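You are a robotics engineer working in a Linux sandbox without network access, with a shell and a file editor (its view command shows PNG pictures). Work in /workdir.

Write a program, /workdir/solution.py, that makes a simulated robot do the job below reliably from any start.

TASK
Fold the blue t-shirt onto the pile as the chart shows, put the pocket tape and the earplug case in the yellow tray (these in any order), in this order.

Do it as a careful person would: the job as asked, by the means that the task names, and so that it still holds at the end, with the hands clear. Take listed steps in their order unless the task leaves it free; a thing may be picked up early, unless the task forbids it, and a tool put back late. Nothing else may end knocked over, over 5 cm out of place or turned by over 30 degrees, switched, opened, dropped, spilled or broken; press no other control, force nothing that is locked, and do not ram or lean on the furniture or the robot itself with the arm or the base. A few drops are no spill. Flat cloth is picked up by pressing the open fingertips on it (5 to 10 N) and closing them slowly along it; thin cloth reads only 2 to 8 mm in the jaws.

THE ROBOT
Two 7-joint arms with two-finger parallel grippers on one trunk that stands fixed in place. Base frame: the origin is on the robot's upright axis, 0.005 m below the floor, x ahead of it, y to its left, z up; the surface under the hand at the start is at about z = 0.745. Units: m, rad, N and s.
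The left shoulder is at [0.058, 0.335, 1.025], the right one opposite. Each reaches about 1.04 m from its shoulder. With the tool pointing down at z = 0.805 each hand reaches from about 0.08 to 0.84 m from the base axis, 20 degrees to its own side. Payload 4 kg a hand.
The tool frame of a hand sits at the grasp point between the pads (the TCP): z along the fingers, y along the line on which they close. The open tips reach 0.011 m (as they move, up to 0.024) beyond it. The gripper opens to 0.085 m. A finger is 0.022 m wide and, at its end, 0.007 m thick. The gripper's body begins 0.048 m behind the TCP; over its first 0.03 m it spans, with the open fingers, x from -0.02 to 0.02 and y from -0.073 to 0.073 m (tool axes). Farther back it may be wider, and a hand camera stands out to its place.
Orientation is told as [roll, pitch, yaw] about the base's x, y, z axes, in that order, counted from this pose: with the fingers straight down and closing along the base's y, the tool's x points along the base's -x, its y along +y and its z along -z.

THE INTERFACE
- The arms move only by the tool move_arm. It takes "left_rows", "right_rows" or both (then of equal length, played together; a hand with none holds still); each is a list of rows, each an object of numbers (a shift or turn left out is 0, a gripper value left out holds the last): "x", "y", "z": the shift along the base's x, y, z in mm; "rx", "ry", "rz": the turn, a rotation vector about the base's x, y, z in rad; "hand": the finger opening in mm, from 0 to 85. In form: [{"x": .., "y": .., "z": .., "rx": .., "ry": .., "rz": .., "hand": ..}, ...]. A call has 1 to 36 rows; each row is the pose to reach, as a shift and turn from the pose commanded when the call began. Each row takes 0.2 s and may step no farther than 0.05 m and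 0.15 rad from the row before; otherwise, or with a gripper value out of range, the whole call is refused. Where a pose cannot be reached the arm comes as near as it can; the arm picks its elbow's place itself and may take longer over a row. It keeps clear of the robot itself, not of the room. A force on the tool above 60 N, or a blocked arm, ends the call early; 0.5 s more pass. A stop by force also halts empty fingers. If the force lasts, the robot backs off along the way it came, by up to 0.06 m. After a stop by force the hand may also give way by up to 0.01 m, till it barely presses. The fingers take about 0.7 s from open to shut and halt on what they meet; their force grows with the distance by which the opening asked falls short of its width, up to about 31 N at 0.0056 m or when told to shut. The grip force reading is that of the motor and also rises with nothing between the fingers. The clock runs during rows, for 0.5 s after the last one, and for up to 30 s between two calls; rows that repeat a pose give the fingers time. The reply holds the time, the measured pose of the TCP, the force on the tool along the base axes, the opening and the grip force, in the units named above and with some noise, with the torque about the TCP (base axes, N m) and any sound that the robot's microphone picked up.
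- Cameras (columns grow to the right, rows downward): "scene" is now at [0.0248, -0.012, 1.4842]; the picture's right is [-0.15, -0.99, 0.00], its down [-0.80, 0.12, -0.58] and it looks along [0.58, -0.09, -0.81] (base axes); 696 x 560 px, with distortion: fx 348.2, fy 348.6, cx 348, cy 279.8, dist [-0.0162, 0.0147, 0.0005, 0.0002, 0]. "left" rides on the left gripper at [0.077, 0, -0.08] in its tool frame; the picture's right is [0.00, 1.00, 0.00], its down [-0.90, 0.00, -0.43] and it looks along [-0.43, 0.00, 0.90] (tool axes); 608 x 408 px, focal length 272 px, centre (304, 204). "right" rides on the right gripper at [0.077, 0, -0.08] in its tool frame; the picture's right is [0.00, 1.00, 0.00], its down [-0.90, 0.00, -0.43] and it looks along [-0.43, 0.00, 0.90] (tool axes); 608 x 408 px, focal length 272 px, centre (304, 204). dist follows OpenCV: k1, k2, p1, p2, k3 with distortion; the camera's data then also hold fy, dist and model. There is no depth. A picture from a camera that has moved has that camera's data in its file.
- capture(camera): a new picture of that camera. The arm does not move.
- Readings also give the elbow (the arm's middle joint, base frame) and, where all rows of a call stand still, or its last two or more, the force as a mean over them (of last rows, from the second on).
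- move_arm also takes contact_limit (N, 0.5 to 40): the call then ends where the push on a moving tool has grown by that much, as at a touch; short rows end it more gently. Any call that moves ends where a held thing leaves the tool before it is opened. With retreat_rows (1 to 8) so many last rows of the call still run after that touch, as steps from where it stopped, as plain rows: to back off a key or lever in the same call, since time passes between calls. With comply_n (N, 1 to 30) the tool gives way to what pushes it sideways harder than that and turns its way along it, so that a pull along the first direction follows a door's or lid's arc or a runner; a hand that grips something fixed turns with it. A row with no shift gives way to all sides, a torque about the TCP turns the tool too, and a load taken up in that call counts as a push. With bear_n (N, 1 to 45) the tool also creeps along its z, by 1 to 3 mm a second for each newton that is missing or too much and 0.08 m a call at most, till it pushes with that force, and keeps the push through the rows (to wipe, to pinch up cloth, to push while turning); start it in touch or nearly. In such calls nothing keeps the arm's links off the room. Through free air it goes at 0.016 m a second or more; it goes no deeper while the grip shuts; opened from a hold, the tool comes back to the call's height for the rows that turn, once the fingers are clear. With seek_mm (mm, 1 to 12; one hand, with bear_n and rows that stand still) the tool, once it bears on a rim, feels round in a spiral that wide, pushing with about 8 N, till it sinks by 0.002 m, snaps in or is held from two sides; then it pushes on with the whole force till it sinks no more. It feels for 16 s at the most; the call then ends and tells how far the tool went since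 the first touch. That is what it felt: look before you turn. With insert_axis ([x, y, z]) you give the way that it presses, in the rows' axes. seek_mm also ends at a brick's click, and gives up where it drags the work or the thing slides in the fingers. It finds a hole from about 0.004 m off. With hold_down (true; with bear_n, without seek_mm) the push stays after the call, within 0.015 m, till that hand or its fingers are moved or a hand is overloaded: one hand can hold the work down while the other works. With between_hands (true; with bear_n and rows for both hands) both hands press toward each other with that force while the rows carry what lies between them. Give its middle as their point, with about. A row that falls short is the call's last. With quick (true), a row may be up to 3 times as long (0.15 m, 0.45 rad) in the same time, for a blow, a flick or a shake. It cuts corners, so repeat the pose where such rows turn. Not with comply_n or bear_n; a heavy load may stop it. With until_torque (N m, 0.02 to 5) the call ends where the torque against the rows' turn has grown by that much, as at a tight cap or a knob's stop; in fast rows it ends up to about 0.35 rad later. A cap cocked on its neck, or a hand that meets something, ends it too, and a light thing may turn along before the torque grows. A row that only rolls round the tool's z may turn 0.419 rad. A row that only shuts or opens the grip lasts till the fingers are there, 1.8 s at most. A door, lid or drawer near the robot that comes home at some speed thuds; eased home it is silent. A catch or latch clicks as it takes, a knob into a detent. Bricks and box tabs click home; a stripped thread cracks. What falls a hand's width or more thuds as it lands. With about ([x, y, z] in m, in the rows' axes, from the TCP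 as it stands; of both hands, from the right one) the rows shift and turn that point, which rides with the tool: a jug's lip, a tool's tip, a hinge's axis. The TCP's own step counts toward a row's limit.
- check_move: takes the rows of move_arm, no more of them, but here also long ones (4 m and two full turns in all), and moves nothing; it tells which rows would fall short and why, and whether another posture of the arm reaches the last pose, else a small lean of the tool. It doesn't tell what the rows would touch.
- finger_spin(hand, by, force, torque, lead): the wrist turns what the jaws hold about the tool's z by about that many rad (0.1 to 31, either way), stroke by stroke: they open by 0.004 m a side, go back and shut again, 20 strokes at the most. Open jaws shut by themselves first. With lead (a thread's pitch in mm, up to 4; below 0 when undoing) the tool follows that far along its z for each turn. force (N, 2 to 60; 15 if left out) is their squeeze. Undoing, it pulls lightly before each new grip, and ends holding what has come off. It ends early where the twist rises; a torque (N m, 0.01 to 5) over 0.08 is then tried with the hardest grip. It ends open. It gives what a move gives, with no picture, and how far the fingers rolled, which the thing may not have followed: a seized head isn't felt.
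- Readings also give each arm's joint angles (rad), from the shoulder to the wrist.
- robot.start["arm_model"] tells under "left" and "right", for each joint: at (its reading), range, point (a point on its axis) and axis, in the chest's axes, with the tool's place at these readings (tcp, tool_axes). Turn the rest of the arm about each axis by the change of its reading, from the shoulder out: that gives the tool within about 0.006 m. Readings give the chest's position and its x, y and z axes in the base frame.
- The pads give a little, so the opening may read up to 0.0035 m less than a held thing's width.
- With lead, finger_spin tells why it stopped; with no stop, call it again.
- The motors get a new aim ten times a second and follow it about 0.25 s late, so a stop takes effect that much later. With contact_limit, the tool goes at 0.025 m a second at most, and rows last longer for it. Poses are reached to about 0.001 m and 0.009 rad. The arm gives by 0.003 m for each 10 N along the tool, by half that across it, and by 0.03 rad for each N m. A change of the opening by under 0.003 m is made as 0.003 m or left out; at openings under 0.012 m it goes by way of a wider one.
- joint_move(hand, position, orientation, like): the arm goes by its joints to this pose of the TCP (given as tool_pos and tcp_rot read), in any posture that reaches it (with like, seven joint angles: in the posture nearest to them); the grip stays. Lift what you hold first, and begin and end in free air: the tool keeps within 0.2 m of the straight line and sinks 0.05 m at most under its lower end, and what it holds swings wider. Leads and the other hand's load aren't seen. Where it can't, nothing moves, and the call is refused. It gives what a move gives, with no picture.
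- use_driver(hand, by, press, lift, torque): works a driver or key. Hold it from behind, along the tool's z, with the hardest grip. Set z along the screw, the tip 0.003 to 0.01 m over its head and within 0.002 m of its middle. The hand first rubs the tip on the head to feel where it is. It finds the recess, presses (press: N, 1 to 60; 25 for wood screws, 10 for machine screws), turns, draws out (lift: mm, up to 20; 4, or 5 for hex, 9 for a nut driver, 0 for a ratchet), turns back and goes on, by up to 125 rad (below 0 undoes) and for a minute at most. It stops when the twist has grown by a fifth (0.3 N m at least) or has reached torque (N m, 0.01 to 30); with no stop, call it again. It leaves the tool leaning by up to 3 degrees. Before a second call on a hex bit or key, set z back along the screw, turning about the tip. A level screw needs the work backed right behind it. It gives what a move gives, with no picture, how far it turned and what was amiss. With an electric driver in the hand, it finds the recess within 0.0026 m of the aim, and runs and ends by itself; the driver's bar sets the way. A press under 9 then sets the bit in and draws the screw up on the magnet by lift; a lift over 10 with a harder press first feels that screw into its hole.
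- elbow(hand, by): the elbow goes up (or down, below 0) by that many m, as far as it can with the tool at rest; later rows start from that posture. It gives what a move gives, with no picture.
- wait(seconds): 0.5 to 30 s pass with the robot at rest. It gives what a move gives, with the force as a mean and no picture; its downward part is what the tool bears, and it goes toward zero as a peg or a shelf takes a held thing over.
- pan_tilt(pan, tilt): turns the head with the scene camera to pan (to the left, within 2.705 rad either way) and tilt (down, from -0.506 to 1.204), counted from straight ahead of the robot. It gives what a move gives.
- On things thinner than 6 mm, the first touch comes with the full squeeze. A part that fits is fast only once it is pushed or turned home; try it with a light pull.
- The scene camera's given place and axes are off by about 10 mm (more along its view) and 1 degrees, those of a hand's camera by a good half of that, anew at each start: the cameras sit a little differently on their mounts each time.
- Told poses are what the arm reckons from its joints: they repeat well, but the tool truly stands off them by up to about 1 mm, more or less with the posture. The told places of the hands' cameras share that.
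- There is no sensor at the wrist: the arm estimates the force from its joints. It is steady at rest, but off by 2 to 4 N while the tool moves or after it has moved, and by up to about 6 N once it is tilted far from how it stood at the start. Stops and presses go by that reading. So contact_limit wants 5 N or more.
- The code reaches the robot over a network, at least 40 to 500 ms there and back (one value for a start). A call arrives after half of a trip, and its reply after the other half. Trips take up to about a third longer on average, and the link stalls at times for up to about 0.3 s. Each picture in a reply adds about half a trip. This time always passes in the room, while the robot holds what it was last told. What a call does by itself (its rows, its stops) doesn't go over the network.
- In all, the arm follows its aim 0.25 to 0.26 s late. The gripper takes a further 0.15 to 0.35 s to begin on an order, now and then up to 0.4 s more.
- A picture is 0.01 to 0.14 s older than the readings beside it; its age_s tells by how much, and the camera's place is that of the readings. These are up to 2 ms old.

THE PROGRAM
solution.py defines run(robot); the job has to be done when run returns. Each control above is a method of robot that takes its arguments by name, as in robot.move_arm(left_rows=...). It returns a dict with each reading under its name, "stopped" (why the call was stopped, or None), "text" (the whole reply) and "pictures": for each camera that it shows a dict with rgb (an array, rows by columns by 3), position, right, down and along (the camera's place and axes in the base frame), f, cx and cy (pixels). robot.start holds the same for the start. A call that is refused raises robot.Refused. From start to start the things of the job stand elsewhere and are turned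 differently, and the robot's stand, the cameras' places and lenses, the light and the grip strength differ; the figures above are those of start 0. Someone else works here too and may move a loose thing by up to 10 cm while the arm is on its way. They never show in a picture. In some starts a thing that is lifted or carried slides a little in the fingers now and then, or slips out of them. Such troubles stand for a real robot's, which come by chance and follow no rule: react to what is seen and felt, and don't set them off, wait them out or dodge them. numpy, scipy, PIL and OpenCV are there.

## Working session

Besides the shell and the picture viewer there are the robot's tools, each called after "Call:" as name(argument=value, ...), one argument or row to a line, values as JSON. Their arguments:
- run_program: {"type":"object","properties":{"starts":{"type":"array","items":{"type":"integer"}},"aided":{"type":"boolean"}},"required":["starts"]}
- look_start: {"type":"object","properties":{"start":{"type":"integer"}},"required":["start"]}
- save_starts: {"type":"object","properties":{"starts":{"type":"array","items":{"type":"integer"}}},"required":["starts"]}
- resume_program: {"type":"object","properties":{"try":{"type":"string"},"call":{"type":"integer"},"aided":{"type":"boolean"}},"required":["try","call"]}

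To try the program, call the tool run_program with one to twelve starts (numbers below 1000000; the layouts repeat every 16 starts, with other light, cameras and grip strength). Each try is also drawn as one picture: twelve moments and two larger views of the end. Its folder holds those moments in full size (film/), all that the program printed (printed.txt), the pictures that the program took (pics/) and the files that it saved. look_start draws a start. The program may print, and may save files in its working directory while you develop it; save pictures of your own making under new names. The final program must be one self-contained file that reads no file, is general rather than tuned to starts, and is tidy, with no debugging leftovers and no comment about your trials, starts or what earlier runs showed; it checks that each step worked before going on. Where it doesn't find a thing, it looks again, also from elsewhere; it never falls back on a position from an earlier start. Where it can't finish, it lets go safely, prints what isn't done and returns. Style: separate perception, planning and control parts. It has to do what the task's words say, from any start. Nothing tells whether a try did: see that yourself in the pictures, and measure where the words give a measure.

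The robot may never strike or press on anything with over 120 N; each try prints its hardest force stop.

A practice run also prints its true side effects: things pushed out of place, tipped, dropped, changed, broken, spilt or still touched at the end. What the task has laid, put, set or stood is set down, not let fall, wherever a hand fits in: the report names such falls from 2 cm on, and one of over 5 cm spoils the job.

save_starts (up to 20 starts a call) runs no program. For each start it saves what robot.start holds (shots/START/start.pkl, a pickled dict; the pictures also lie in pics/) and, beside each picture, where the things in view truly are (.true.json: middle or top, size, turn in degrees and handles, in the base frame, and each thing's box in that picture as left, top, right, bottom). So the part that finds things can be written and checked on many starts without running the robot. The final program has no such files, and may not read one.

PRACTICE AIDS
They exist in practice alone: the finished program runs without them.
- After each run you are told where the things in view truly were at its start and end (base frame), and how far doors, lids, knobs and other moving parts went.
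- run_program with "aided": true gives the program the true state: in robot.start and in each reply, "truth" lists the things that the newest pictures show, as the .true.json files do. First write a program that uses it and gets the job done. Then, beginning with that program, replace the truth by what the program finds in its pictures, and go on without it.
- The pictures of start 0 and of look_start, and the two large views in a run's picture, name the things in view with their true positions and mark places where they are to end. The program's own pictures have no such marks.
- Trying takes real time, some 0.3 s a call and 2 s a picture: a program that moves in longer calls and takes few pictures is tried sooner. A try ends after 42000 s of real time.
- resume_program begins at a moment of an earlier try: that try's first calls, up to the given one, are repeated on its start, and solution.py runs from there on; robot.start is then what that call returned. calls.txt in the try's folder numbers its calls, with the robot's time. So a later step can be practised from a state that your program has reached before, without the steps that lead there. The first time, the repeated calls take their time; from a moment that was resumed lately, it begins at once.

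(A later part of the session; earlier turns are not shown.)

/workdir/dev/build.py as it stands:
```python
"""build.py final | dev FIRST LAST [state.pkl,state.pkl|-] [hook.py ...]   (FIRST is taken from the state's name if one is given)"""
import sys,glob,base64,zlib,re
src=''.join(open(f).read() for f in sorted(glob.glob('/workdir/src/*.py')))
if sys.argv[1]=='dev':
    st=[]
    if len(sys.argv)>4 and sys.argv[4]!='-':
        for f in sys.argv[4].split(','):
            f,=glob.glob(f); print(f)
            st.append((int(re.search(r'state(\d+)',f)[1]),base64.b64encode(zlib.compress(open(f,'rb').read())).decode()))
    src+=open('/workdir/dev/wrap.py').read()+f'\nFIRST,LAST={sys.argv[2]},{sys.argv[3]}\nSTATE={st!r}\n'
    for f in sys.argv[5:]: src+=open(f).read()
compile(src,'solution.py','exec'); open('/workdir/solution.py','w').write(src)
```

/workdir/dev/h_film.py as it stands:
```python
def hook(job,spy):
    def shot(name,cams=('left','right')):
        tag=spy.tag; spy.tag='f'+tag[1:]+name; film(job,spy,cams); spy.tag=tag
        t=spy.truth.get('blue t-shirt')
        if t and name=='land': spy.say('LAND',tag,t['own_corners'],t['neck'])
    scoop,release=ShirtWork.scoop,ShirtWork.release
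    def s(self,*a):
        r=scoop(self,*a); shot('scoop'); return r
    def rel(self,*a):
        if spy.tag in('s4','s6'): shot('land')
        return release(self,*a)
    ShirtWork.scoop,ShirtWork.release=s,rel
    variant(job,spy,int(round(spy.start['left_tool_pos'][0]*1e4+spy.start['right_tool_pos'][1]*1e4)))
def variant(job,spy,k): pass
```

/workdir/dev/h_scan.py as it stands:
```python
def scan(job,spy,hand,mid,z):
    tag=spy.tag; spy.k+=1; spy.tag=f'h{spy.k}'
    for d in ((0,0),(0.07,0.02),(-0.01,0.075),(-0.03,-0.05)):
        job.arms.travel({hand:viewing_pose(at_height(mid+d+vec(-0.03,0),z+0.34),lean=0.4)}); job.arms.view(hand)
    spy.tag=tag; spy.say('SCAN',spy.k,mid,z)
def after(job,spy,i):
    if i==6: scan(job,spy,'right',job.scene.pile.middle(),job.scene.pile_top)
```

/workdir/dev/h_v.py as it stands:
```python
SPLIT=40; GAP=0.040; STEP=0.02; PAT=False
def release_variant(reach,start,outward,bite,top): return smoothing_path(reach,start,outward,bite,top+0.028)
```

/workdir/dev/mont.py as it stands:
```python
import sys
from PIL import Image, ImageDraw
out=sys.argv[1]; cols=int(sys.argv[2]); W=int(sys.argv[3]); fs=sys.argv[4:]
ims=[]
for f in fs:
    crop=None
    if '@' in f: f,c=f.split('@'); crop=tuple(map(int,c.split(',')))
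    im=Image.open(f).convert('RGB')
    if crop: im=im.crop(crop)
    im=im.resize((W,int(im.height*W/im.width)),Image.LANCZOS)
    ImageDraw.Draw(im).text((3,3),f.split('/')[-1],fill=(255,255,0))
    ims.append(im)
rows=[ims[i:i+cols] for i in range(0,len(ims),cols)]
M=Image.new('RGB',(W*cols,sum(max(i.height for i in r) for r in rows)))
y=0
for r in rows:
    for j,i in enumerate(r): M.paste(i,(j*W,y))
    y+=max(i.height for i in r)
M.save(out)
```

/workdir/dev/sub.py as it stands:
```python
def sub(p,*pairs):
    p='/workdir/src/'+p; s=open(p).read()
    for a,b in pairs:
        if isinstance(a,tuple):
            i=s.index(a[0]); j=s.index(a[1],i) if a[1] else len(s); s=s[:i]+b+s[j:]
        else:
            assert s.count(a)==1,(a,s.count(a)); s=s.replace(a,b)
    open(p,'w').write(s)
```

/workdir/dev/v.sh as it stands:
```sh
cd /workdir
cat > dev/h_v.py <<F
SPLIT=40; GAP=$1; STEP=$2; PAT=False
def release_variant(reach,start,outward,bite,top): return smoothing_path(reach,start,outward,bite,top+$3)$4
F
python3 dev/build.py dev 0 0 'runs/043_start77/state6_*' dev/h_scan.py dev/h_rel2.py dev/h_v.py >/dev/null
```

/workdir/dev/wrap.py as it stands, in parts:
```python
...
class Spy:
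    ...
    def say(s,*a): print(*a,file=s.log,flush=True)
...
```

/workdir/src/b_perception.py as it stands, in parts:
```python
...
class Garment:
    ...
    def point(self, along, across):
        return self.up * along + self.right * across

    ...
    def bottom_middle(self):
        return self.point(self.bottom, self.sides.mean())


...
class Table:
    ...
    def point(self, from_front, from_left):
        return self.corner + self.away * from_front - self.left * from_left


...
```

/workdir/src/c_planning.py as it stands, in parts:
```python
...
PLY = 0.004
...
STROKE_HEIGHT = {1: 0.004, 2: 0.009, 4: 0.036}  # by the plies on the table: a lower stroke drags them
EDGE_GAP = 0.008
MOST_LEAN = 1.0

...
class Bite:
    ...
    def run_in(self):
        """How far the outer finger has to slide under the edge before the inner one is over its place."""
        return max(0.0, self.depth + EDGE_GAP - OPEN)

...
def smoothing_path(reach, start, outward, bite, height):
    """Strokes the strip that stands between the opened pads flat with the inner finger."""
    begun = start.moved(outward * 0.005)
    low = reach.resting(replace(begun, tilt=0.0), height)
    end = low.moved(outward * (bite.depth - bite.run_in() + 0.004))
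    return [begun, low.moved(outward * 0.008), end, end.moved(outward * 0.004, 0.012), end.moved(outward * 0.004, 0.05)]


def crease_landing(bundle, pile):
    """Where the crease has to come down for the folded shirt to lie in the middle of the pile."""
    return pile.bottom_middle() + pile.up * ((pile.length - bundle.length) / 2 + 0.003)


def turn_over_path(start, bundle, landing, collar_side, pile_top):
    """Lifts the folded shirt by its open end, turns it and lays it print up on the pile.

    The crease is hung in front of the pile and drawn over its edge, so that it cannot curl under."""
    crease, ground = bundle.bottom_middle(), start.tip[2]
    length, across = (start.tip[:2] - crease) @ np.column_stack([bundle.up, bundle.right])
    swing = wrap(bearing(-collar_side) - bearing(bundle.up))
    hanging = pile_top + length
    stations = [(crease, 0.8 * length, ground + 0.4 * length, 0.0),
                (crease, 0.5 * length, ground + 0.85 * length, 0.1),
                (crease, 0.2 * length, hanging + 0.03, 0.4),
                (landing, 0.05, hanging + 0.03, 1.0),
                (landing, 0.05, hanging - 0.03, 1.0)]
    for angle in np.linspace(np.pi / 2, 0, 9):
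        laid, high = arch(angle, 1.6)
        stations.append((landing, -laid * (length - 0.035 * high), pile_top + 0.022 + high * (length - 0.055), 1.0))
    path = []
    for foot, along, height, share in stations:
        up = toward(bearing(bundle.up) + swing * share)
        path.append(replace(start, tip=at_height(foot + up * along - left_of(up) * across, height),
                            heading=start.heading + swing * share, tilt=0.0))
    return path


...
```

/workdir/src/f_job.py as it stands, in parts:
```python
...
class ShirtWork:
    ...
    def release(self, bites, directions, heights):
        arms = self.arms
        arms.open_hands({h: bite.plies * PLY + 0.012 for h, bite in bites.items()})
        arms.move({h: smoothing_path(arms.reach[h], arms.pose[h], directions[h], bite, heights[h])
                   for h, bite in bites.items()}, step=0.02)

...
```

```bash
cd /workdir && ls runs/046_start77/pics runs/049_start77/pics && cat runs/046_start77/printed.txt runs/047_start77/printed.txt runs/048_start77/printed.txt; python3 dev/mont.py /tmp/a.png 2 800 $(ls runs/046_start77/pics/*right*.png | tail -1) $(ls runs/049_start77/pics/*right*.png | tail -1)
```

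```text
runs/046_start77/pics:
247_right.json
247_right.png

runs/049_start77/pics:
247_right.json
247_right.png
end tip [[-77, 24, 338]] F [0.9, -1.9, -2.7] mid [[-15, 9, 14]] neck [[163, 11, 4]] corners [[-167, -138, 10], [-163, 149, 24], [165, 115, 18], [162, -110, 19]]
tips [[188, -52, 0], [188, 70, 0]]
end tip [[-78, 24, 337]] F [-1.8, -1.8, -0.7] mid [[-10, 8, 14]] neck [[173, 10, 4]] corners [[-164, -138, 14], [-158, 148, 27], [174, 120, 10], [170, -103, 20]]
tips [[186, -74, 0], [196, 71, 0]]
end tip [[-77, 25, 337]] F [0.5, -1.0, 0.6] mid [[41, 4, 12]] neck [[189, 3, -34]] corners [[-115, -144, 17], [-111, 142, 29], [207, 121, -26], [214, -115, -23]]
tips [[196, -103, 0], [209, 66, 0]]
```

View /tmp/a.png

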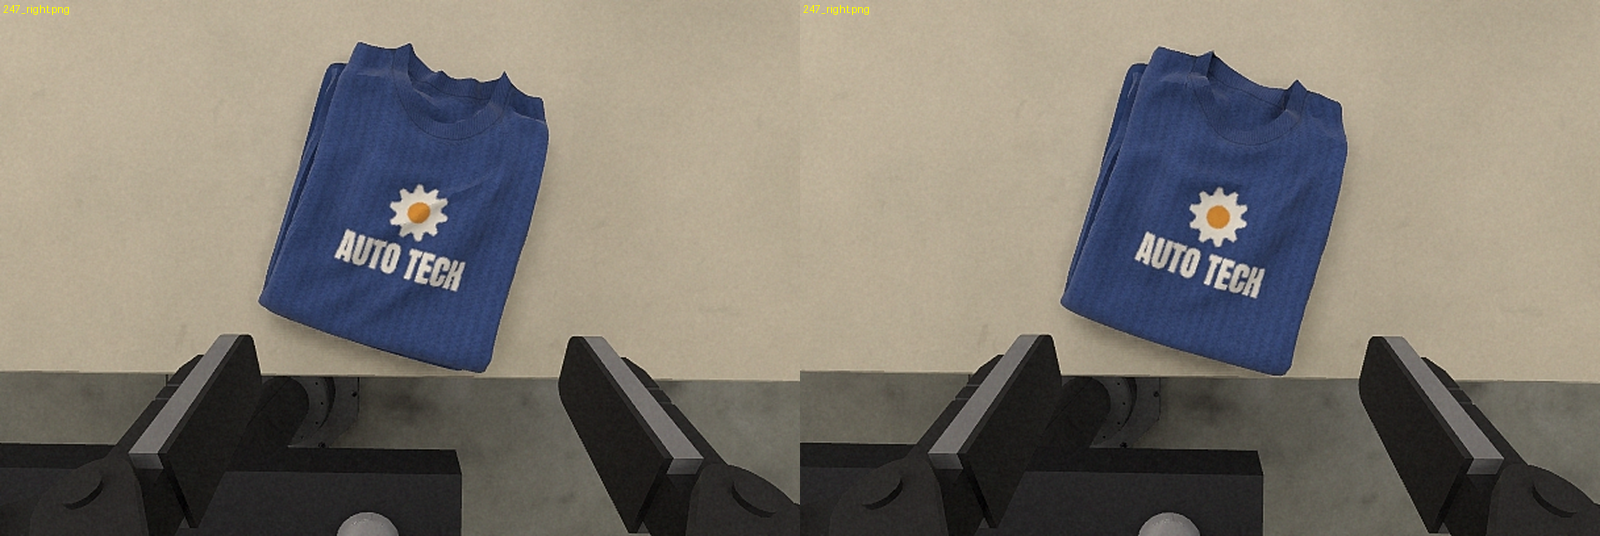

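```bash
cd /workdir && sh dev/v.sh 0.052 0.02 0.028
```

```text
(no output)
```

Call:
resume_program(
  try="043_start77",
  call=201,
  aided=true,
)

```text
start 77: the program ran to its end; ended at 451 s after 6 calls; force stops 0; side effects: ww tray was pushed out of place; ww pile was pushed out of place; picture: runs/050_start77/film.png
truly, at the start (base frame, m): blue t-shirt middle [0.714, -0.199, 0.752], its own corners (two of the hem, then the upper outer ends) [[0.962, -0.567, 0.752], [0.465, -0.566, 0.752], [0.352, -0.016, 0.751], [1.076, -0.017, 0.751]], the middle of its top edge [0.714, 0.114, 0.751], 100% lying open; pocket tape middle [0.372, 0.381, 0.763], turned -125.0 degrees; yellow tray top [0.519, 0.226, 0.754], turned -90.0 degrees; earplug case middle [0.449, 0.094, 0.76], turned 162.0 degrees; yellow tray middle [0.519, 0.226, 0.765], turned -90.0 degrees
truly, at the end (base frame, m): blue t-shirt middle [0.514, -0.383, 0.801], its own corners (two of the hem, then the upper outer ends) [[0.657, -0.382, 0.805], [0.578, -0.515, 0.804], [0.551, -0.325, 0.812], [0.536, -0.456, 0.805]], the middle of its top edge [0.679, -0.441, 0.791], 27% lying open; pocket tape middle [0.694, 0.342, 0.763], turned -90.0 degrees; yellow tray top [0.841, 0.36, 0.754], turned -90.0 degrees; earplug case middle [0.693, 0.403, 0.76], turned -90.0 degrees; folded t-shirt middle [0.532, -0.374, 0.779], turned -107.0 degrees; folded t-shirt middle [0.544, -0.378, 0.759], turned -109.0 degrees
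end tip [[-77, 24, 337]] F [0.9, -1.7, -2.2] mid [[-18, 9, 14]] neck [[157, 16, 4]] corners [[-168, -138, 7], [-168, 149, 20], [153, 113, 29], [150, -116, 12]]
tips [[164, -108, 0], [167, 116, 0]]
```

```bash
cd /workdir && cat dev/stack.py dev/skew2.py dev/drag.py dev/wrap.py; python3 dev/stack.py 043; python3 dev/skew2.py 043
```

```text
"""stack.py RUNPREFIX...: the shirt on the pile with the bare pile's outline (red), true corners (yellow), height map"""
exec(open('/workdir/dev/lib.py').read())
import ast
def sq(p,r=0.002): return np.array(p[:2])+np.array([[r,r],[r,-r],[-r,-r],[-r,r]])
ims=[]
for d in sorted(sum((glob.glob(f'/workdir/runs/{a}*') for a in sys.argv[1:]),[])):
    run=d.split('/')[-1]
    if not glob.glob(d+'/v*_f6land_left.jpg'): continue
    j=state(run,7 if glob.glob(d+'/state7_*') else 6); s=j.scene; pile=state(run,6).scene.pile
    log=open(d+'/log.txt').read().split('=== STEP 6')[1].split('=== STEP 7')[0]
    L=[(pile.outline,(255,0,0))]
    m=re.search(r'true blue t-shirt (.*)',log)
    if m:
        t=ast.literal_eval(m[1]); L+=[(sq(p),(255,255,0)) for p in t['corners']+[t['neck']]]+[(sq(p),(0,255,0)) for p in t['own_corners']]
        loc=lambda p:np.round((np.array(p)[...,:2]-pile.middle())@np.column_stack([pile.up,pile.right])*1e3).astype(int).tolist()
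        print(run,'pile %.3f %.3f stack %.3f %.3f'%(pile.length,pile.width,s.pile.length,s.pile.width),'corners',loc(t['corners']),'hem',loc(t['own_corners'][:2]),'neck',loc(t['neck']),'top',round((t['top_z']-s.pile_top)*1e3),'true pile',[loc(ast.literal_eval(x)['centre']) for x in re.findall(r'true folded t-shirtTrue (.*)',log)])
    f=sorted(glob.glob(d+f'/v*_s6_right.jpg'))[-1]; v=view(run,int(f.split('/v')[-1][:3]),j); v.rgb=np.clip((v.rgb-15)*1.8,0,255)
    sc=scans(run,j)
    ims+=[topview(v,s.pile_top+0.012,pile.middle(),0.22,0.0012,L)]+[x[1] for x in sc[:1]]
save([cv2.resize(i,(260,260),interpolation=cv2.INTER_AREA) for i in ims] if len(ims)>12 else ims,6 if len(ims)>12 else 4)
exec(open('/workdir/dev/lib.py').read())
import ast
def loc(c,g): return (np.array(c)[...,:2]-g.middle())@np.column_stack([g.up,g.right])*1e3
def quad(c,g):
    q=loc(c,g); pick=lambda a,b:q[np.argmax(q@[a,b])]
    return pick(-1,-1),pick(-1,1),pick(1,-1),pick(1,1)
def hand(d,f):
    p=pickle.load(open(d+'/v'+f.split('/v')[-1][:3]+'.pkl','rb'))
    cam=np.column_stack([p['right'],p['down'],p['along']]); tool=cam@np.column_stack([[0,1,0],unit([-0.9,0,-0.43]),unit([-0.43,0,0.9])]).T
    return np.array(p['position'])+tool@vec(-0.077,0,0.104),Rotation.from_matrix(tool@np.diag([1.,-1,-1])).as_euler('ZXY')*[1,1,-1]
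names='centre croff shoff crL crR hangL hangR stripL stripR sideL sideR leanL leanR0 leanR wl wr'.split()
print(' '*11,' '.join('%6s'%n[:6] for n in names)); ALL=[]
for pre in sys.argv[1:]:
  R=[]
  for d in sorted(glob.glob(f'/workdir/runs/{pre}*')):
    run=d.split('/')[-1]
    if not glob.glob(d+'/state6_*') or not glob.glob(d+'/v*_f6land_left.jpg'): continue
    s=state(run,6).scene; pile=s.pile
    log=open(d+'/log.txt').read(); l6=log.split('=== STEP 6')[1].split('=== STEP 7')[0]
    t=ast.literal_eval(re.search(r'true blue t-shirt (.*)',l6)[1])
    (tl,el),(tr,er)=[hand(d,sorted(glob.glob(d+f'/v*_f6land_{h}.jpg'))[-1]) for h in HANDS]
    e0=hand(d,sorted(glob.glob(d+f'/v*_f6scoop_right.jpg'))[-1])[1]
    w=re.findall(r' w (\S+) g',l6[:l6.rindex('LAND')])[-2:]
    tl,tr=loc(tl,pile),loc(tr,pile); a,b,c,dd=quad(t['corners'],pile)
    row=[loc(t['centre'],pile)[1],(a[1]+b[1])/2,(c[1]+dd[1])/2,a[0],b[0],tl[0]-a[0],tr[0]-b[0],c[0]-tl[0],dd[0]-tr[0],tl[1]-c[1],dd[1]-tr[1],np.degrees(el[2]),np.degrees(e0[2]),np.degrees(er[2]),float(w[0])*1e3,float(w[1])*1e3]
    R.append(row); print(run,' '.join('%6.1f'%v for v in row))
  R=np.array(R); ALL+=list(R); print('mean       ',' '.join('%6.1f'%v for v in R.mean(0))); print('sd         ',' '.join('%6.1f'%v for v in R.std(0)))
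print('corr       ',' '.join('%6.2f'%v for v in np.corrcoef(np.array(ALL).T)[1]))
exec(open('/workdir/dev/lib.py').read())
import ast
for d in sorted(glob.glob(f'/workdir/runs/{sys.argv[1]}*')):
    run=d.split('/')[-1]
    if not glob.glob(d+'/state6_*'): continue
    j=state(run,6); pile=j.scene.pile; top=j.scene.pile_top
    full=open(d+'/log.txt').read(); log=full.split('=== STEP 6')[1].split('=== STEP 7')[0]
    t=ast.literal_eval(re.search(r'true blue t-shirt (.*)',log)[1])
    loc=lambda p:np.round((np.array(p)[...,:2]-pile.middle())@np.column_stack([pile.up,pile.right])*1e3).astype(int)
    m=re.search(r'LAND s6 (\[\[.*\]\]) (.*)',log)
    v=re.search('VARIANT.*',full)
    if m:
        c=ast.literal_eval(m[1]); print(run,v and v[0],'bundle %.3f %.3f'%(j.scene.shirt.length,j.scene.shirt.width),'sleeves at land',loc(c[2:]).tolist(),'shift',(loc(t['own_corners'][2:])-loc(c[2:])).tolist(),'pile h %.1f'%((top-j.scene.ground)*1e3), 'top',round((t['top_z']-top)*1e3))

# ---------------- development wrapper ----------------
import pickle, time, traceback, base64, zlib, os
np.set_printoptions(precision=3, suppress=True, linewidth=200)
class Spy:
    def __init__(s, robot):
        s._r=robot; s.start=robot.start; s.Refused=robot.Refused; s.n=0; s.t0=time.time(); s.truth={}; s.log=open('log.txt','w'); s.k=0; s.tag=''
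    def say(s,*a): print(*a,file=s.log,flush=True)
    def __getattr__(s,name):
        def f(**kw):
            try: r=getattr(s._r,name)(**kw)
            except Exception as e: s.say('REFUSED',name,e); raise
            s.n+=1
            for t in r.get('truth',[]):
                if 'centre' in t: s.truth[t['name']+(str(t['foot_top_z'][0]>s.ground+0.01) if t['name'].startswith('folded') else '')]=t
            if name=='capture':
                s.say(f'{s.n} capture',kw['camera'])
                p=r['pictures'][kw['camera']]
                cv2.imwrite(f"v{s.n:03d}_{s.tag}_{kw['camera']}.jpg",p['rgb'][...,::-1],[1,97])
                pickle.dump({k:v for k,v in p.items() if k!='rgb'},open(f"v{s.n:03d}.pkl",'wb'))
            else:
                odd=[l for l in r['text'].split('\n') if not l.startswith(('left_','right_','time','chest','head','left joints','right joints','truth'))]
                s.say(f"{s.n} {name} t={r['time']} real={time.time()-s.t0:.0f}",{k:(len(v) if k.endswith('rows') else v) for k,v in kw.items() if k not in('position','orientation','like')},*odd)
                for h in HANDS:
                    if h+'_rows' in kw or kw.get('hand')==h: s.say('     ',h[0],r[h+'_tool_pos'],'F',r[h+'_force'],'w',r[h+'_width'],'g',r[h+'_grip_force'],'q',np.round(r[h+'_joint angles'],1))
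            return r
        return f
class Job:
    def __init__(s,robot):
        s.arms=Arms(robot); s.scene=Scene(s.arms); s.tray=TrayWork(s.arms,s.scene); s.work=ShirtWork(s.arms,s.scene)
    def end(s): s.arms.rest(*HANDS)
    def steps(s):
        w=s.work
        return [s.scene.survey,s.tray.make_room,w.fold_near_side,w.fold_far_side,w.fold_hem_up,w.draw_pile_near,w.turn_onto_pile,w.push_pile_back,s.tray.fill_tray,s.end]
    def __getstate__(s): return {k:v for k,v in s.__dict__.items() if k!='steps'}
def describe(job,spy):
    sc=job.scene
    for k in ('shirt','pile'):
        g=getattr(sc,k,None)
        if g is not None: spy.say(f'  seen {k}: middle',g.middle(),f'dir {np.degrees(bearing(g.up)):.1f} L {g.length:.3f} W {g.width:.3f} neckoff {g.neck()-g.sides.mean():.3f}')
    spy.say('  ground',sc.ground,sc.pile_top,sc.table)
    for k,t in spy.truth.items(): spy.say('  true',k,{a:b for a,b in t.items() if a not in('name','box')})
def film(job,spy,cams=('left','right','scene')):
    for c in cams: spy.capture(camera=c)
def run(robot):
    spy=Spy(robot); spy.ground=0.74
    if STATE:
        rd=spy.wait(seconds=0.5)
        first,job=min(((i,pickle.loads(zlib.decompress(base64.b64decode(s)))) for i,s in STATE),key=lambda x:sum(np.linalg.norm(x[1].arms.reach[h].tool_frame(x[1].arms.pose[h])[0]-rd[h+'_tool_pos']) for h in HANDS))
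        job.arms.robot=spy; job.arms.reading=rd; spy.ground=job.scene.ground
    else: job=Job(spy); first=FIRST
    hook(job,spy)
    steps=job.steps()
    for i,step in list(enumerate(steps))[first:LAST]:
        spy.tag=f's{i}'; spy.say('=== STEP',i,step.__name__)
        try: step(); after(job,spy,i)
        except Exception as e:
            spy.say(traceback.format_exc()); print('FAILED in',step.__name__,repr(e)); film(job,spy); describe(job,spy); break
        spy.ground=job.scene.ground; describe(job,spy)
        job.arms.robot=None; rd=job.arms.reading; job.arms.reading=None
        pickle.dump(job,open(f'state{i+1}_call{spy.n}.pkl','wb')); job.arms.robot=spy; job.arms.reading=rd
    print('real',round(time.time()-spy.t0))
def after(job,spy,i): pass
def hook(job,spy): pass
import sys,types
if __name__ not in sys.modules or getattr(sys.modules[__name__],'Job',None) is not Job:
    pass
_m=types.ModuleType('sol'); sys.modules['sol']=_m
for _k,_v in list(globals().items()):
    if isinstance(_v,(type,types.FunctionType)) and _v.__module__==__name__: _v.__module__='sol'; setattr(_m,_k,_v)
043_start76 pile 0.351 0.270 stack 0.360 0.287 corners [[155, -129], [-167, -151], [-181, 126], [153, 118]] hem [[125, -49], [127, 59]] neck [162, 1] top 31 true pile [[2, 0]]
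043_start77 pile 0.354 0.271 stack 0.354 0.271 corners [[-157, -133], [-149, 149], [191, 121], [166, -113]] hem [[124, -38], [88, 114]] neck [171, 15] top 40 true pile [[-3, -5]]
043_start78 pile 0.351 0.270 stack 0.358 0.277 corners [[147, -131], [-182, -108], [-167, 153], [157, 99]] hem [[110, -68], [107, 36]] neck [154, -9] top 42 true pile [[2, 1]]
043_start79 pile 0.351 0.269 stack 0.353 0.280 corners [[147, -121], [-174, -138], [-175, 146], [148, 117]] hem [[115, -37], [78, 106]] neck [150, 14] top 37 true pile [[-1, -1]]
043_start80 pile 0.352 0.269 stack 0.364 0.282 corners [[152, -126], [-179, -134], [-169, 142], [155, 114]] hem [[116, -70], [105, 46]] neck [162, -3] top 36 true pile [[-2, -7]]
043_start81 pile 0.352 0.271 stack 0.363 0.280 corners [[-178, -138], [-179, 138], [156, 109], [158, -129]] hem [[127, -50], [83, 75]] neck [154, 2] top 35 true pile [[2, -1]]
043_start82 pile 0.352 0.270 stack 0.357 0.287 corners [[141, -129], [-174, -125], [-173, 151], [154, 121]] hem [[115, -52], [82, 118]] neck [155, 3] top 36 true pile [[-3, -5]]
043_start83 pile 0.350 0.270 stack 0.350 0.269 corners [[151, -129], [-177, -129], [-175, 134], [152, 95]] hem [[112, -23], [115, 36]] neck [146, -11] top 38 true pile [[4, -1]]
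043_start84 pile 0.350 0.269 stack 0.349 0.285 corners [[157, -111], [-173, -121], [-160, 154], [162, 109]] hem [[120, -31], [66, 135]] neck [143, -9] top 34 true pile [[4, -4]]
043_start85 pile 0.349 0.269 stack 0.350 0.281 corners [[144, -140], [-185, -130], [-160, 144], [121, 127]] hem [[114, -55], [86, 77]] neck [144, -19] top 35 true pile [[1, -1]]
043_start86 pile 0.351 0.270 stack 0.357 0.275 corners [[153, -125], [-175, -127], [-166, 149], [148, 112]] hem [[116, -33], [87, 113]] neck [153, 3] top 36 true pile [[1, 0]]
043_start87 pile 0.351 0.269 stack 0.362 0.284 corners [[150, -113], [-184, -119], [-180, 155], [145, 123]] hem [[116, -50], [75, 130]] neck [153, 8] top 32 true pile [[-3, 0]]
            centre  croff  shoff    crL    crR  hangL  hangR stripL stripR  sideL  sideR  leanL leanR0  leanR     wl     wr
043_start76   -5.6  -12.6   -5.8 -167.1 -181.4  249.2  262.6   73.2   72.2   19.5   21.2  -15.9    4.1    4.2    8.1    8.8
043_start77    9.0    7.8    3.9 -157.2 -149.0  241.0  233.2   81.8  106.4   11.0   26.3  -14.7    0.8    1.1    8.7    8.7
043_start78    9.6   22.8  -16.3 -182.2 -167.4  266.2  251.2   62.6   73.3   21.1   16.5  -15.8    0.5    1.3    8.0    8.0
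043_start79    8.5    4.1   -2.0 -173.9 -174.7  253.5  257.9   67.1   65.2   20.3   19.8   -8.7    3.0    3.3    9.1    8.7
043_start80    3.4    4.3   -5.9 -178.5 -169.3  260.5  253.9   69.6   70.9   16.5   30.5   -9.2    2.3    2.2    9.3    8.7
043_start81    1.8   -0.0   -9.7 -177.8 -178.6  260.8  261.7   75.4   72.6   18.2   11.4  -15.1    1.9    2.4    9.2    9.9
043_start82   10.4   12.9   -3.9 -174.4 -173.2  251.8  257.5   63.7   70.0   19.0   26.8   -2.6    2.3    2.4    9.1   10.1
043_start83   -1.8    2.7  -16.8 -177.0 -175.0  254.2  253.5   73.4   74.0    6.5   20.2   -5.6    2.6    2.2    8.0    8.8
043_start84   12.8   16.2   -0.7 -172.8 -159.7  257.3  242.2   72.6   79.4    6.9   18.8  -10.7    3.1    3.6    9.3    7.2
043_start85    0.7    7.0   -6.7 -185.2 -159.5  255.6  232.7   73.5   47.7   17.3   51.7   -6.9    3.2    3.4    9.2    7.6
043_start86    7.6   10.8   -6.4 -174.6 -165.8  253.2  251.3   73.9   63.0   14.5   21.6   -5.7    4.4    4.6    8.0    9.2
043_start87   15.0   17.9    5.0 -183.5 -179.9  264.5  260.6   68.7   64.4   12.1   28.3  -13.0    1.8    2.4    9.2    9.2
mean           5.9    7.8   -5.4 -175.3 -169.5  255.6  251.5   71.3   71.6   15.2   24.4  -10.3    2.5    2.8    8.8    8.7
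sd             6.0    9.0    6.5    7.3    9.3    6.6    9.9    5.1   13.0    4.8    9.7    4.4    1.1    1.0    0.5    0.8
corr          0.85   1.00   0.11  -0.36   0.35   0.46  -0.28  -0.44  -0.00  -0.17   0.04   0.12  -0.47  -0.35   0.13  -0.24
```

```bash
cd /workdir && cat > /tmp/e.py <<'E'
exec(open('/workdir/dev/sub.py').read())
sub('c_planning.py',
 ("EDGE_GAP = 0.008\n","RELEASE_OPENING = {1: 0.016, 2: 0.02, 4: 0.04}  # by the plies in the jaws: in a narrower gap they jam\nEDGE_GAP = 0.008\n"),
 ("(bite.depth - bite.run_in() + 0.004)","(bite.depth - bite.run_in() / 2 + 0.004)"),
 ("pile.bottom_middle() + pile.up * ((pile.length - bundle.length) / 2 + 0.003)","pile.bottom_middle() + pile.point((pile.length - bundle.length) / 2 + 0.003, -0.005)"),
 ("pile_top + 0.022 + high * (length - 0.055)","pile_top + 0.026 + high * (length - 0.059)"))
sub('f_job.py',("{h: bite.plies * PLY + 0.012 for h, bite in bites.items()}","{h: RELEASE_OPENING[bite.plies] for h, bite in bites.items()}"))
E
python3 /tmp/e.py; cat > dev/h_var.py <<'E'
def variant(job,spy,k):
    global HEM_SETBACK,SHOULDERS
    HEM_SETBACK,d=[(0.080,0.116),(0.088,0.124)][k%2]
    SHOULDERS=replace(SHOULDERS,depths=(d,))
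    spy.say('VARIANT',HEM_SETBACK,d)
E
python3 dev/build.py dev 0 7 - dev/h_film.py dev/h_scan.py dev/h_var.py
```

```text
(no output)
```

Call:
run_program(
  starts=[64,65,66,67,68,69,70,71,72,73,74,75],
  aided=true,
)

```text
start 64: the program ran to its end; ended at 482 s after 216 calls; force stops 0; side effects: ww pile was pushed out of place; ww tray was pushed out of place; picture: runs/051_start64/film.png
truly, at the start (base frame, m): blue t-shirt middle [0.732, -0.195, 0.75], its own corners (two of the hem, then the upper outer ends) [[0.981, -0.563, 0.75], [0.484, -0.563, 0.75], [0.37, -0.013, 0.749], [1.094, -0.013, 0.749]], the middle of its top edge [0.732, 0.118, 0.749], 100% lying open; pocket tape middle [0.387, 0.184, 0.761], turned -173.0 degrees; yellow tray top [0.537, 0.229, 0.752], turned -90.0 degrees; earplug case middle [0.394, 0.355, 0.758], turned 70.0 degrees; yellow tray middle [0.537, 0.229, 0.763], turned -90.0 degrees
truly, at the end (base frame, m): blue t-shirt middle [0.493, -0.355, 0.799], its own corners (two of the hem, then the upper outer ends) [[0.619, -0.305, 0.802], [0.609, -0.425, 0.799], [0.51, -0.289, 0.809], [0.541, -0.421, 0.796]], the middle of its top edge [0.651, -0.343, 0.807], 27% lying open; pocket tape middle [0.688, 0.344, 0.761], turned -90.0 degrees; yellow tray top [0.837, 0.362, 0.752], turned -90.0 degrees; earplug case middle [0.687, 0.406, 0.758], turned 90.0 degrees; folded t-shirt middle [0.521, -0.358, 0.777], turned -86.0 degrees; folded t-shirt middle [0.538, -0.361, 0.757], turned -89.0 degrees
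real 4740

start 65: the program ran to its end; ended at 410 s after 201 calls; force stops 0; side effects: ww tray was pushed out of place; ww pile was pushed out of place; picture: runs/051_start65/film.png
truly, at the start (base frame, m): blue t-shirt middle [0.723, -0.247, 0.74], its own corners (two of the hem, then the upper outer ends) [[0.937, -0.636, 0.739], [0.441, -0.591, 0.739], [0.379, -0.033, 0.739], [1.1, -0.099, 0.739]], the middle of its top edge [0.751, 0.064, 0.739], 100% lying open; pocket tape middle [0.423, 0.203, 0.751], turned -82.0 degrees; yellow tray top [0.567, 0.193, 0.742], turned -95.0 degrees; earplug case middle [0.411, 0.288, 0.748], turned -131.0 degrees; yellow tray middle [0.567, 0.193, 0.753], turned -95.0 degrees
truly, at the end (base frame, m): blue t-shirt middle [0.489, -0.408, 0.788], its own corners (two of the hem, then the upper outer ends) [[0.633, -0.392, 0.786], [0.553, -0.548, 0.795], [0.534, -0.346, 0.79], [0.525, -0.483, 0.785]], the middle of its top edge [0.658, -0.44, 0.778], 28% lying open; pocket tape middle [0.748, 0.36, 0.751], turned 85.0 degrees; yellow tray top [0.892, 0.3, 0.742], turned -95.0 degrees; earplug case middle [0.742, 0.301, 0.748], turned -95.0 degrees; folded t-shirt middle [0.508, -0.409, 0.767], turned -103.0 degrees; folded t-shirt middle [0.522, -0.424, 0.747], turned -106.0 degrees
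real 4281

start 66: the program ran to its end; ended at 433 s after 222 calls; force stops 0; side effects: ww tray was pushed out of place; ww pile was pushed out of place; picture: runs/051_start66/film.png
truly, at the start (base frame, m): blue t-shirt middle [0.692, -0.173, 0.742], its own corners (two of the hem, then the upper outer ends) [[0.978, -0.513, 0.741], [0.483, -0.565, 0.741], [0.313, -0.03, 0.741], [1.033, 0.045, 0.741]], the middle of its top edge [0.659, 0.138, 0.741], 100% lying open; pocket tape middle [0.325, 0.132, 0.752], turned -55.0 degrees; yellow tray top [0.454, 0.229, 0.743], turned -84.0 degrees; earplug case middle [0.308, 0.324, 0.749], turned -105.0 degrees; yellow tray middle [0.454, 0.229, 0.754], turned -84.0 degrees
truly, at the end (base frame, m): blue t-shirt middle [0.493, -0.317, 0.789], its own corners (two of the hem, then the upper outer ends) [[0.612, -0.266, 0.785], [0.61, -0.346, 0.787], [0.518, -0.235, 0.793], [0.573, -0.384, 0.794]], the middle of its top edge [0.658, -0.278, 0.797], 27% lying open; pocket tape middle [0.63, 0.367, 0.752], turned -84.0 degrees; yellow tray top [0.777, 0.4, 0.743], turned -84.0 degrees; earplug case middle [0.624, 0.428, 0.749], turned -85.0 degrees; folded t-shirt middle [0.524, -0.307, 0.769], turned -81.0 degrees; folded t-shirt middle [0.541, -0.31, 0.748], turned -83.0 degrees
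real 4568

start 67: the program ran to its end; ended at 439 s after 206 calls; force stops 0; side effects: ww tray was pushed out of place; ww pile was pushed out of place; picture: runs/051_start67/film.png
truly, at the start (base frame, m): blue t-shirt middle [0.739, -0.257, 0.736], its own corners (two of the hem, then the upper outer ends) [[0.997, -0.617, 0.735], [0.5, -0.63, 0.735], [0.372, -0.084, 0.735], [1.096, -0.065, 0.735]], the middle of its top edge [0.731, 0.056, 0.735], 100% lying open; pocket tape middle [0.382, 0.165, 0.746], turned -97.0 degrees; yellow tray top [0.533, 0.163, 0.737], turned -89.0 degrees; earplug case middle [0.39, 0.321, 0.743], turned 120.0 degrees; yellow tray middle [0.533, 0.163, 0.748], turned -89.0 degrees
truly, at the end (base frame, m): blue t-shirt middle [0.511, -0.334, 0.784], its own corners (two of the hem, then the upper outer ends) [[0.627, -0.265, 0.782], [0.604, -0.43, 0.795], [0.527, -0.262, 0.793], [0.573, -0.391, 0.788]], the middle of its top edge [0.686, -0.296, 0.774], 28% lying open; pocket tape middle [0.666, 0.286, 0.746], turned -88.0 degrees; yellow tray top [0.816, 0.306, 0.737], turned -88.0 degrees; earplug case middle [0.663, 0.345, 0.743], turned 92.0 degrees; folded t-shirt middle [0.528, -0.331, 0.763], turned -82.0 degrees; folded t-shirt middle [0.545, -0.33, 0.743], turned -84.0 degrees
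real 4826

start 68: the program ran to its end; ended at 404 s after 200 calls; force stops 0; side effects: ww tray was pushed out of place; ww pile was pushed out of place; picture: runs/051_start68/film.png
truly, at the start (base frame, m): blue t-shirt middle [0.759, -0.153, 0.744], its own corners (two of the hem, then the upper outer ends) [[1.018, -0.513, 0.744], [0.521, -0.527, 0.744], [0.392, 0.019, 0.743], [1.116, 0.04, 0.743]], the middle of its top edge [0.75, 0.16, 0.744], 100% lying open; pocket tape middle [0.455, 0.119, 0.755], turned -89.0 degrees; yellow tray top [0.552, 0.266, 0.746], turned -88.0 degrees; earplug case middle [0.497, 0.417, 0.752], turned -22.0 degrees; yellow tray middle [0.552, 0.266, 0.757], turned -88.0 degrees
truly, at the end (base frame, m): blue t-shirt middle [0.521, -0.325, 0.792], its own corners (two of the hem, then the upper outer ends) [[0.635, -0.287, 0.799], [0.641, -0.364, 0.791], [0.556, -0.249, 0.795], [0.599, -0.402, 0.79]], the middle of its top edge [0.685, -0.318, 0.799], 28% lying open; pocket tape middle [0.687, 0.377, 0.755], turned 92.0 degrees; yellow tray top [0.836, 0.399, 0.746], turned -88.0 degrees; earplug case middle [0.686, 0.437, 0.752], turned 91.0 degrees; folded t-shirt middle [0.548, -0.329, 0.771], turned -88.0 degrees; folded t-shirt middle [0.566, -0.336, 0.751], turned -91.0 degrees
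real 4675

start 69: the program ran to its end; ended at 417 s after 205 calls; force stops 0; side effects: ww pile was pushed out of place; ww tray was pushed out of place; picture: runs/051_start69/film.png
truly, at the start (base frame, m): blue t-shirt middle [0.683, -0.281, 0.738], its own corners (two of the hem, then the upper outer ends) [[0.932, -0.647, 0.738], [0.435, -0.649, 0.738], [0.32, -0.1, 0.737], [1.044, -0.097, 0.737]], the middle of its top edge [0.682, 0.032, 0.738], 100% lying open; pocket tape middle [0.359, 0.125, 0.749], turned -89.0 degrees; yellow tray top [0.486, 0.143, 0.74], turned -90.0 degrees; earplug case middle [0.395, 0.287, 0.746], turned -93.0 degrees; yellow tray middle [0.486, 0.143, 0.751], turned -90.0 degrees
truly, at the end (base frame, m): blue t-shirt middle [0.488, -0.349, 0.787], its own corners (two of the hem, then the upper outer ends) [[0.61, -0.27, 0.787], [0.565, -0.5, 0.801], [0.515, -0.268, 0.791], [0.561, -0.407, 0.781]], the middle of its top edge [0.664, -0.305, 0.777], 29% lying open; pocket tape middle [0.684, 0.259, 0.749], turned -88.0 degrees; yellow tray top [0.831, 0.275, 0.74], turned -90.0 degrees; earplug case middle [0.683, 0.318, 0.746], turned -89.0 degrees; folded t-shirt middle [0.515, -0.356, 0.765], turned -82.0 degrees; folded t-shirt middle [0.531, -0.354, 0.745], turned -85.0 degrees
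real 4623

start 70: the program ran to its end; ended at 394 s after 203 calls; force stops 0; side effects: ww tray was pushed out of place; ww pile was pushed out of place; picture: runs/051_start70/film.png
truly, at the start (base frame, m): blue t-shirt middle [0.732, -0.152, 0.746], its own corners (two of the hem, then the upper outer ends) [[0.99, -0.514, 0.746], [0.492, -0.526, 0.746], [0.366, 0.021, 0.746], [1.09, 0.039, 0.745]], the middle of its top edge [0.725, 0.161, 0.746], 100% lying open; pocket tape middle [0.396, 0.403, 0.757], turned 95.0 degrees; yellow tray top [0.527, 0.268, 0.748], turned -89.0 degrees; earplug case middle [0.382, 0.235, 0.754], turned -47.0 degrees; yellow tray middle [0.527, 0.268, 0.759], turned -89.0 degrees
truly, at the end (base frame, m): blue t-shirt middle [0.491, -0.346, 0.795], its own corners (two of the hem, then the upper outer ends) [[0.614, -0.265, 0.798], [0.577, -0.456, 0.8], [0.521, -0.274, 0.8], [0.548, -0.426, 0.794]], the middle of its top edge [0.674, -0.34, 0.785], 27% lying open; pocket tape middle [0.686, 0.446, 0.757], turned 90.0 degrees; yellow tray top [0.832, 0.402, 0.748], turned -88.0 degrees; earplug case middle [0.687, 0.385, 0.754], turned 90.0 degrees; folded t-shirt middle [0.522, -0.347, 0.774], turned -90.0 degrees; folded t-shirt middle [0.54, -0.357, 0.753], turned -92.0 degrees
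real 4459

start 71: the program ran to its end; ended at 419 s after 205 calls; force stops 0; side effects: ww tray was pushed out of place; ww pile was pushed out of place; picture: runs/051_start71/film.png
truly, at the start (base frame, m): blue t-shirt middle [0.683, -0.25, 0.747], its own corners (two of the hem, then the upper outer ends) [[0.912, -0.63, 0.747], [0.415, -0.604, 0.747], [0.331, -0.049, 0.746], [1.054, -0.087, 0.746]], the middle of its top edge [0.699, 0.063, 0.747], 100% lying open; pocket tape middle [0.365, 0.161, 0.758], turned 124.0 degrees; yellow tray top [0.51, 0.185, 0.749], turned -93.0 degrees; earplug case middle [0.355, 0.285, 0.755], turned 135.0 degrees; yellow tray middle [0.51, 0.185, 0.76], turned -93.0 degrees
truly, at the end (base frame, m): blue t-shirt middle [0.496, -0.395, 0.796], its own corners (two of the hem, then the upper outer ends) [[0.615, -0.344, 0.8], [0.611, -0.42, 0.794], [0.516, -0.324, 0.798], [0.559, -0.463, 0.794]], the middle of its top edge [0.65, -0.376, 0.788], 27% lying open; pocket tape middle [0.728, 0.356, 0.758], turned -93.0 degrees; yellow tray top [0.874, 0.304, 0.749], turned -94.0 degrees; earplug case middle [0.725, 0.3, 0.755], turned -93.0 degrees; folded t-shirt middle [0.519, -0.389, 0.774], turned -85.0 degrees; folded t-shirt middle [0.535, -0.388, 0.754], turned -88.0 degrees
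real 4753

start 72: the program ran to its end; ended at 441 s after 214 calls; force stops 0; side effects: ww pile was pushed out of place; ww tray was pushed out of place; picture: runs/051_start72/film.png
truly, at the start (base frame, m): blue t-shirt middle [0.668, -0.274, 0.739], its own corners (two of the hem, then the upper outer ends) [[0.882, -0.663, 0.738], [0.387, -0.618, 0.738], [0.324, -0.06, 0.738], [1.045, -0.126, 0.738]], the middle of its top edge [0.696, 0.037, 0.738], 100% lying open; pocket tape middle [0.405, 0.045, 0.75], turned -56.0 degrees; yellow tray top [0.512, 0.166, 0.741], turned -95.0 degrees; earplug case middle [0.422, 0.3, 0.747], turned -6.0 degrees; yellow tray middle [0.512, 0.166, 0.752], turned -95.0 degrees
truly, at the end (base frame, m): blue t-shirt middle [0.481, -0.4, 0.788], its own corners (two of the hem, then the upper outer ends) [[0.601, -0.356, 0.794], [0.567, -0.509, 0.791], [0.515, -0.325, 0.789], [0.56, -0.478, 0.79]], the middle of its top edge [0.66, -0.39, 0.786], 27% lying open; pocket tape middle [0.749, 0.321, 0.75], turned 85.0 degrees; yellow tray top [0.893, 0.258, 0.741], turned -95.0 degrees; earplug case middle [0.743, 0.264, 0.747], turned -95.0 degrees; folded t-shirt middle [0.513, -0.403, 0.766], turned -88.0 degrees; folded t-shirt middle [0.53, -0.403, 0.746], turned -91.0 degrees
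real 4627

start 73: the program ran to its end; ended at 407 s after 210 calls; force stops 0; side effects: ww pile was pushed out of place; ww tray was pushed out of place; picture: runs/051_start73/film.png
truly, at the start (base frame, m): blue t-shirt middle [0.7, -0.165, 0.75], its own corners (two of the hem, then the upper outer ends) [[0.971, -0.516, 0.749], [0.474, -0.547, 0.749], [0.328, -0.005, 0.749], [1.051, 0.039, 0.749]], the middle of its top edge [0.681, 0.148, 0.749], 100% lying open; pocket tape middle [0.357, 0.099, 0.761], turned -52.0 degrees; yellow tray top [0.48, 0.247, 0.752], turned -87.0 degrees; earplug case middle [0.383, 0.372, 0.758], turned -9.0 degrees; yellow tray middle [0.48, 0.247, 0.763], turned -87.0 degrees
truly, at the end (base frame, m): blue t-shirt middle [0.5, -0.324, 0.798], its own corners (two of the hem, then the upper outer ends) [[0.633, -0.301, 0.794], [0.594, -0.387, 0.8], [0.536, -0.254, 0.802], [0.565, -0.407, 0.796]], the middle of its top edge [0.67, -0.331, 0.797], 27% lying open; pocket tape middle [0.652, 0.376, 0.761], turned 94.0 degrees; yellow tray top [0.799, 0.399, 0.752], turned -87.0 degrees; earplug case middle [0.648, 0.434, 0.758], turned 94.0 degrees; folded t-shirt middle [0.523, -0.329, 0.777], turned -91.0 degrees; folded t-shirt middle [0.539, -0.344, 0.757], turned -94.0 degrees
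real 4131

start 74: the program ran to its end; ended at 408 s after 230 calls; force stops 0; side effects: ww pile was pushed out of place; ww tray was pushed out of place; picture: runs/051_start74/film.png
truly, at the start (base frame, m): blue t-shirt middle [0.769, -0.189, 0.736], its own corners (two of the hem, then the upper outer ends) [[1.022, -0.554, 0.736], [0.524, -0.559, 0.736], [0.406, -0.011, 0.735], [1.13, -0.003, 0.735]], the middle of its top edge [0.766, 0.124, 0.736], 100% lying open; pocket tape middle [0.483, 0.115, 0.747], turned -98.0 degrees; yellow tray top [0.57, 0.234, 0.738], turned -89.0 degrees; earplug case middle [0.405, 0.309, 0.744], turned -103.0 degrees; yellow tray middle [0.57, 0.234, 0.749], turned -89.0 degrees
truly, at the end (base frame, m): blue t-shirt middle [0.545, -0.377, 0.785], its own corners (two of the hem, then the upper outer ends) [[0.689, -0.302, 0.782], [0.628, -0.481, 0.783], [0.583, -0.321, 0.796], [0.609, -0.447, 0.778]], the middle of its top edge [0.727, -0.427, 0.775], 29% lying open; pocket tape middle [0.711, 0.411, 0.747], turned 91.0 degrees; yellow tray top [0.859, 0.366, 0.738], turned -89.0 degrees; earplug case middle [0.712, 0.35, 0.744], turned -90.0 degrees; folded t-shirt middle [0.575, -0.385, 0.763], turned -101.0 degrees; folded t-shirt middle [0.589, -0.393, 0.743], turned -104.0 degrees
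real 4458

start 75: the program ran to its end; ended at 401 s after 203 calls; force stops 0; side effects: ww tray was pushed out of place; ww pile was pushed out of place; picture: runs/051_start75/film.png
truly, at the start (base frame, m): blue t-shirt middle [0.726, -0.307, 0.738], its own corners (two of the hem, then the upper outer ends) [[0.956, -0.686, 0.737], [0.459, -0.662, 0.737], [0.373, -0.107, 0.737], [1.097, -0.143, 0.737]], the middle of its top edge [0.742, 0.006, 0.737], 100% lying open; pocket tape middle [0.385, 0.092, 0.748], turned -77.0 degrees; yellow tray top [0.552, 0.127, 0.739], turned -93.0 degrees; earplug case middle [0.43, 0.203, 0.745], turned 146.0 degrees; yellow tray middle [0.552, 0.127, 0.75], turned -93.0 degrees
truly, at the end (base frame, m): blue t-shirt middle [0.494, -0.38, 0.786], its own corners (two of the hem, then the upper outer ends) [[0.628, -0.361, 0.783], [0.531, -0.522, 0.801], [0.561, -0.313, 0.789], [0.532, -0.468, 0.782]], the middle of its top edge [0.683, -0.412, 0.776], 29% lying open; pocket tape middle [0.721, 0.235, 0.748], turned -93.0 degrees; yellow tray top [0.871, 0.241, 0.739], turned -93.0 degrees; earplug case middle [0.724, 0.294, 0.745], turned 87.0 degrees; folded t-shirt middle [0.521, -0.39, 0.765], turned -103.0 degrees; folded t-shirt middle [0.534, -0.401, 0.745], turned -106.0 degrees
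real 4108
```

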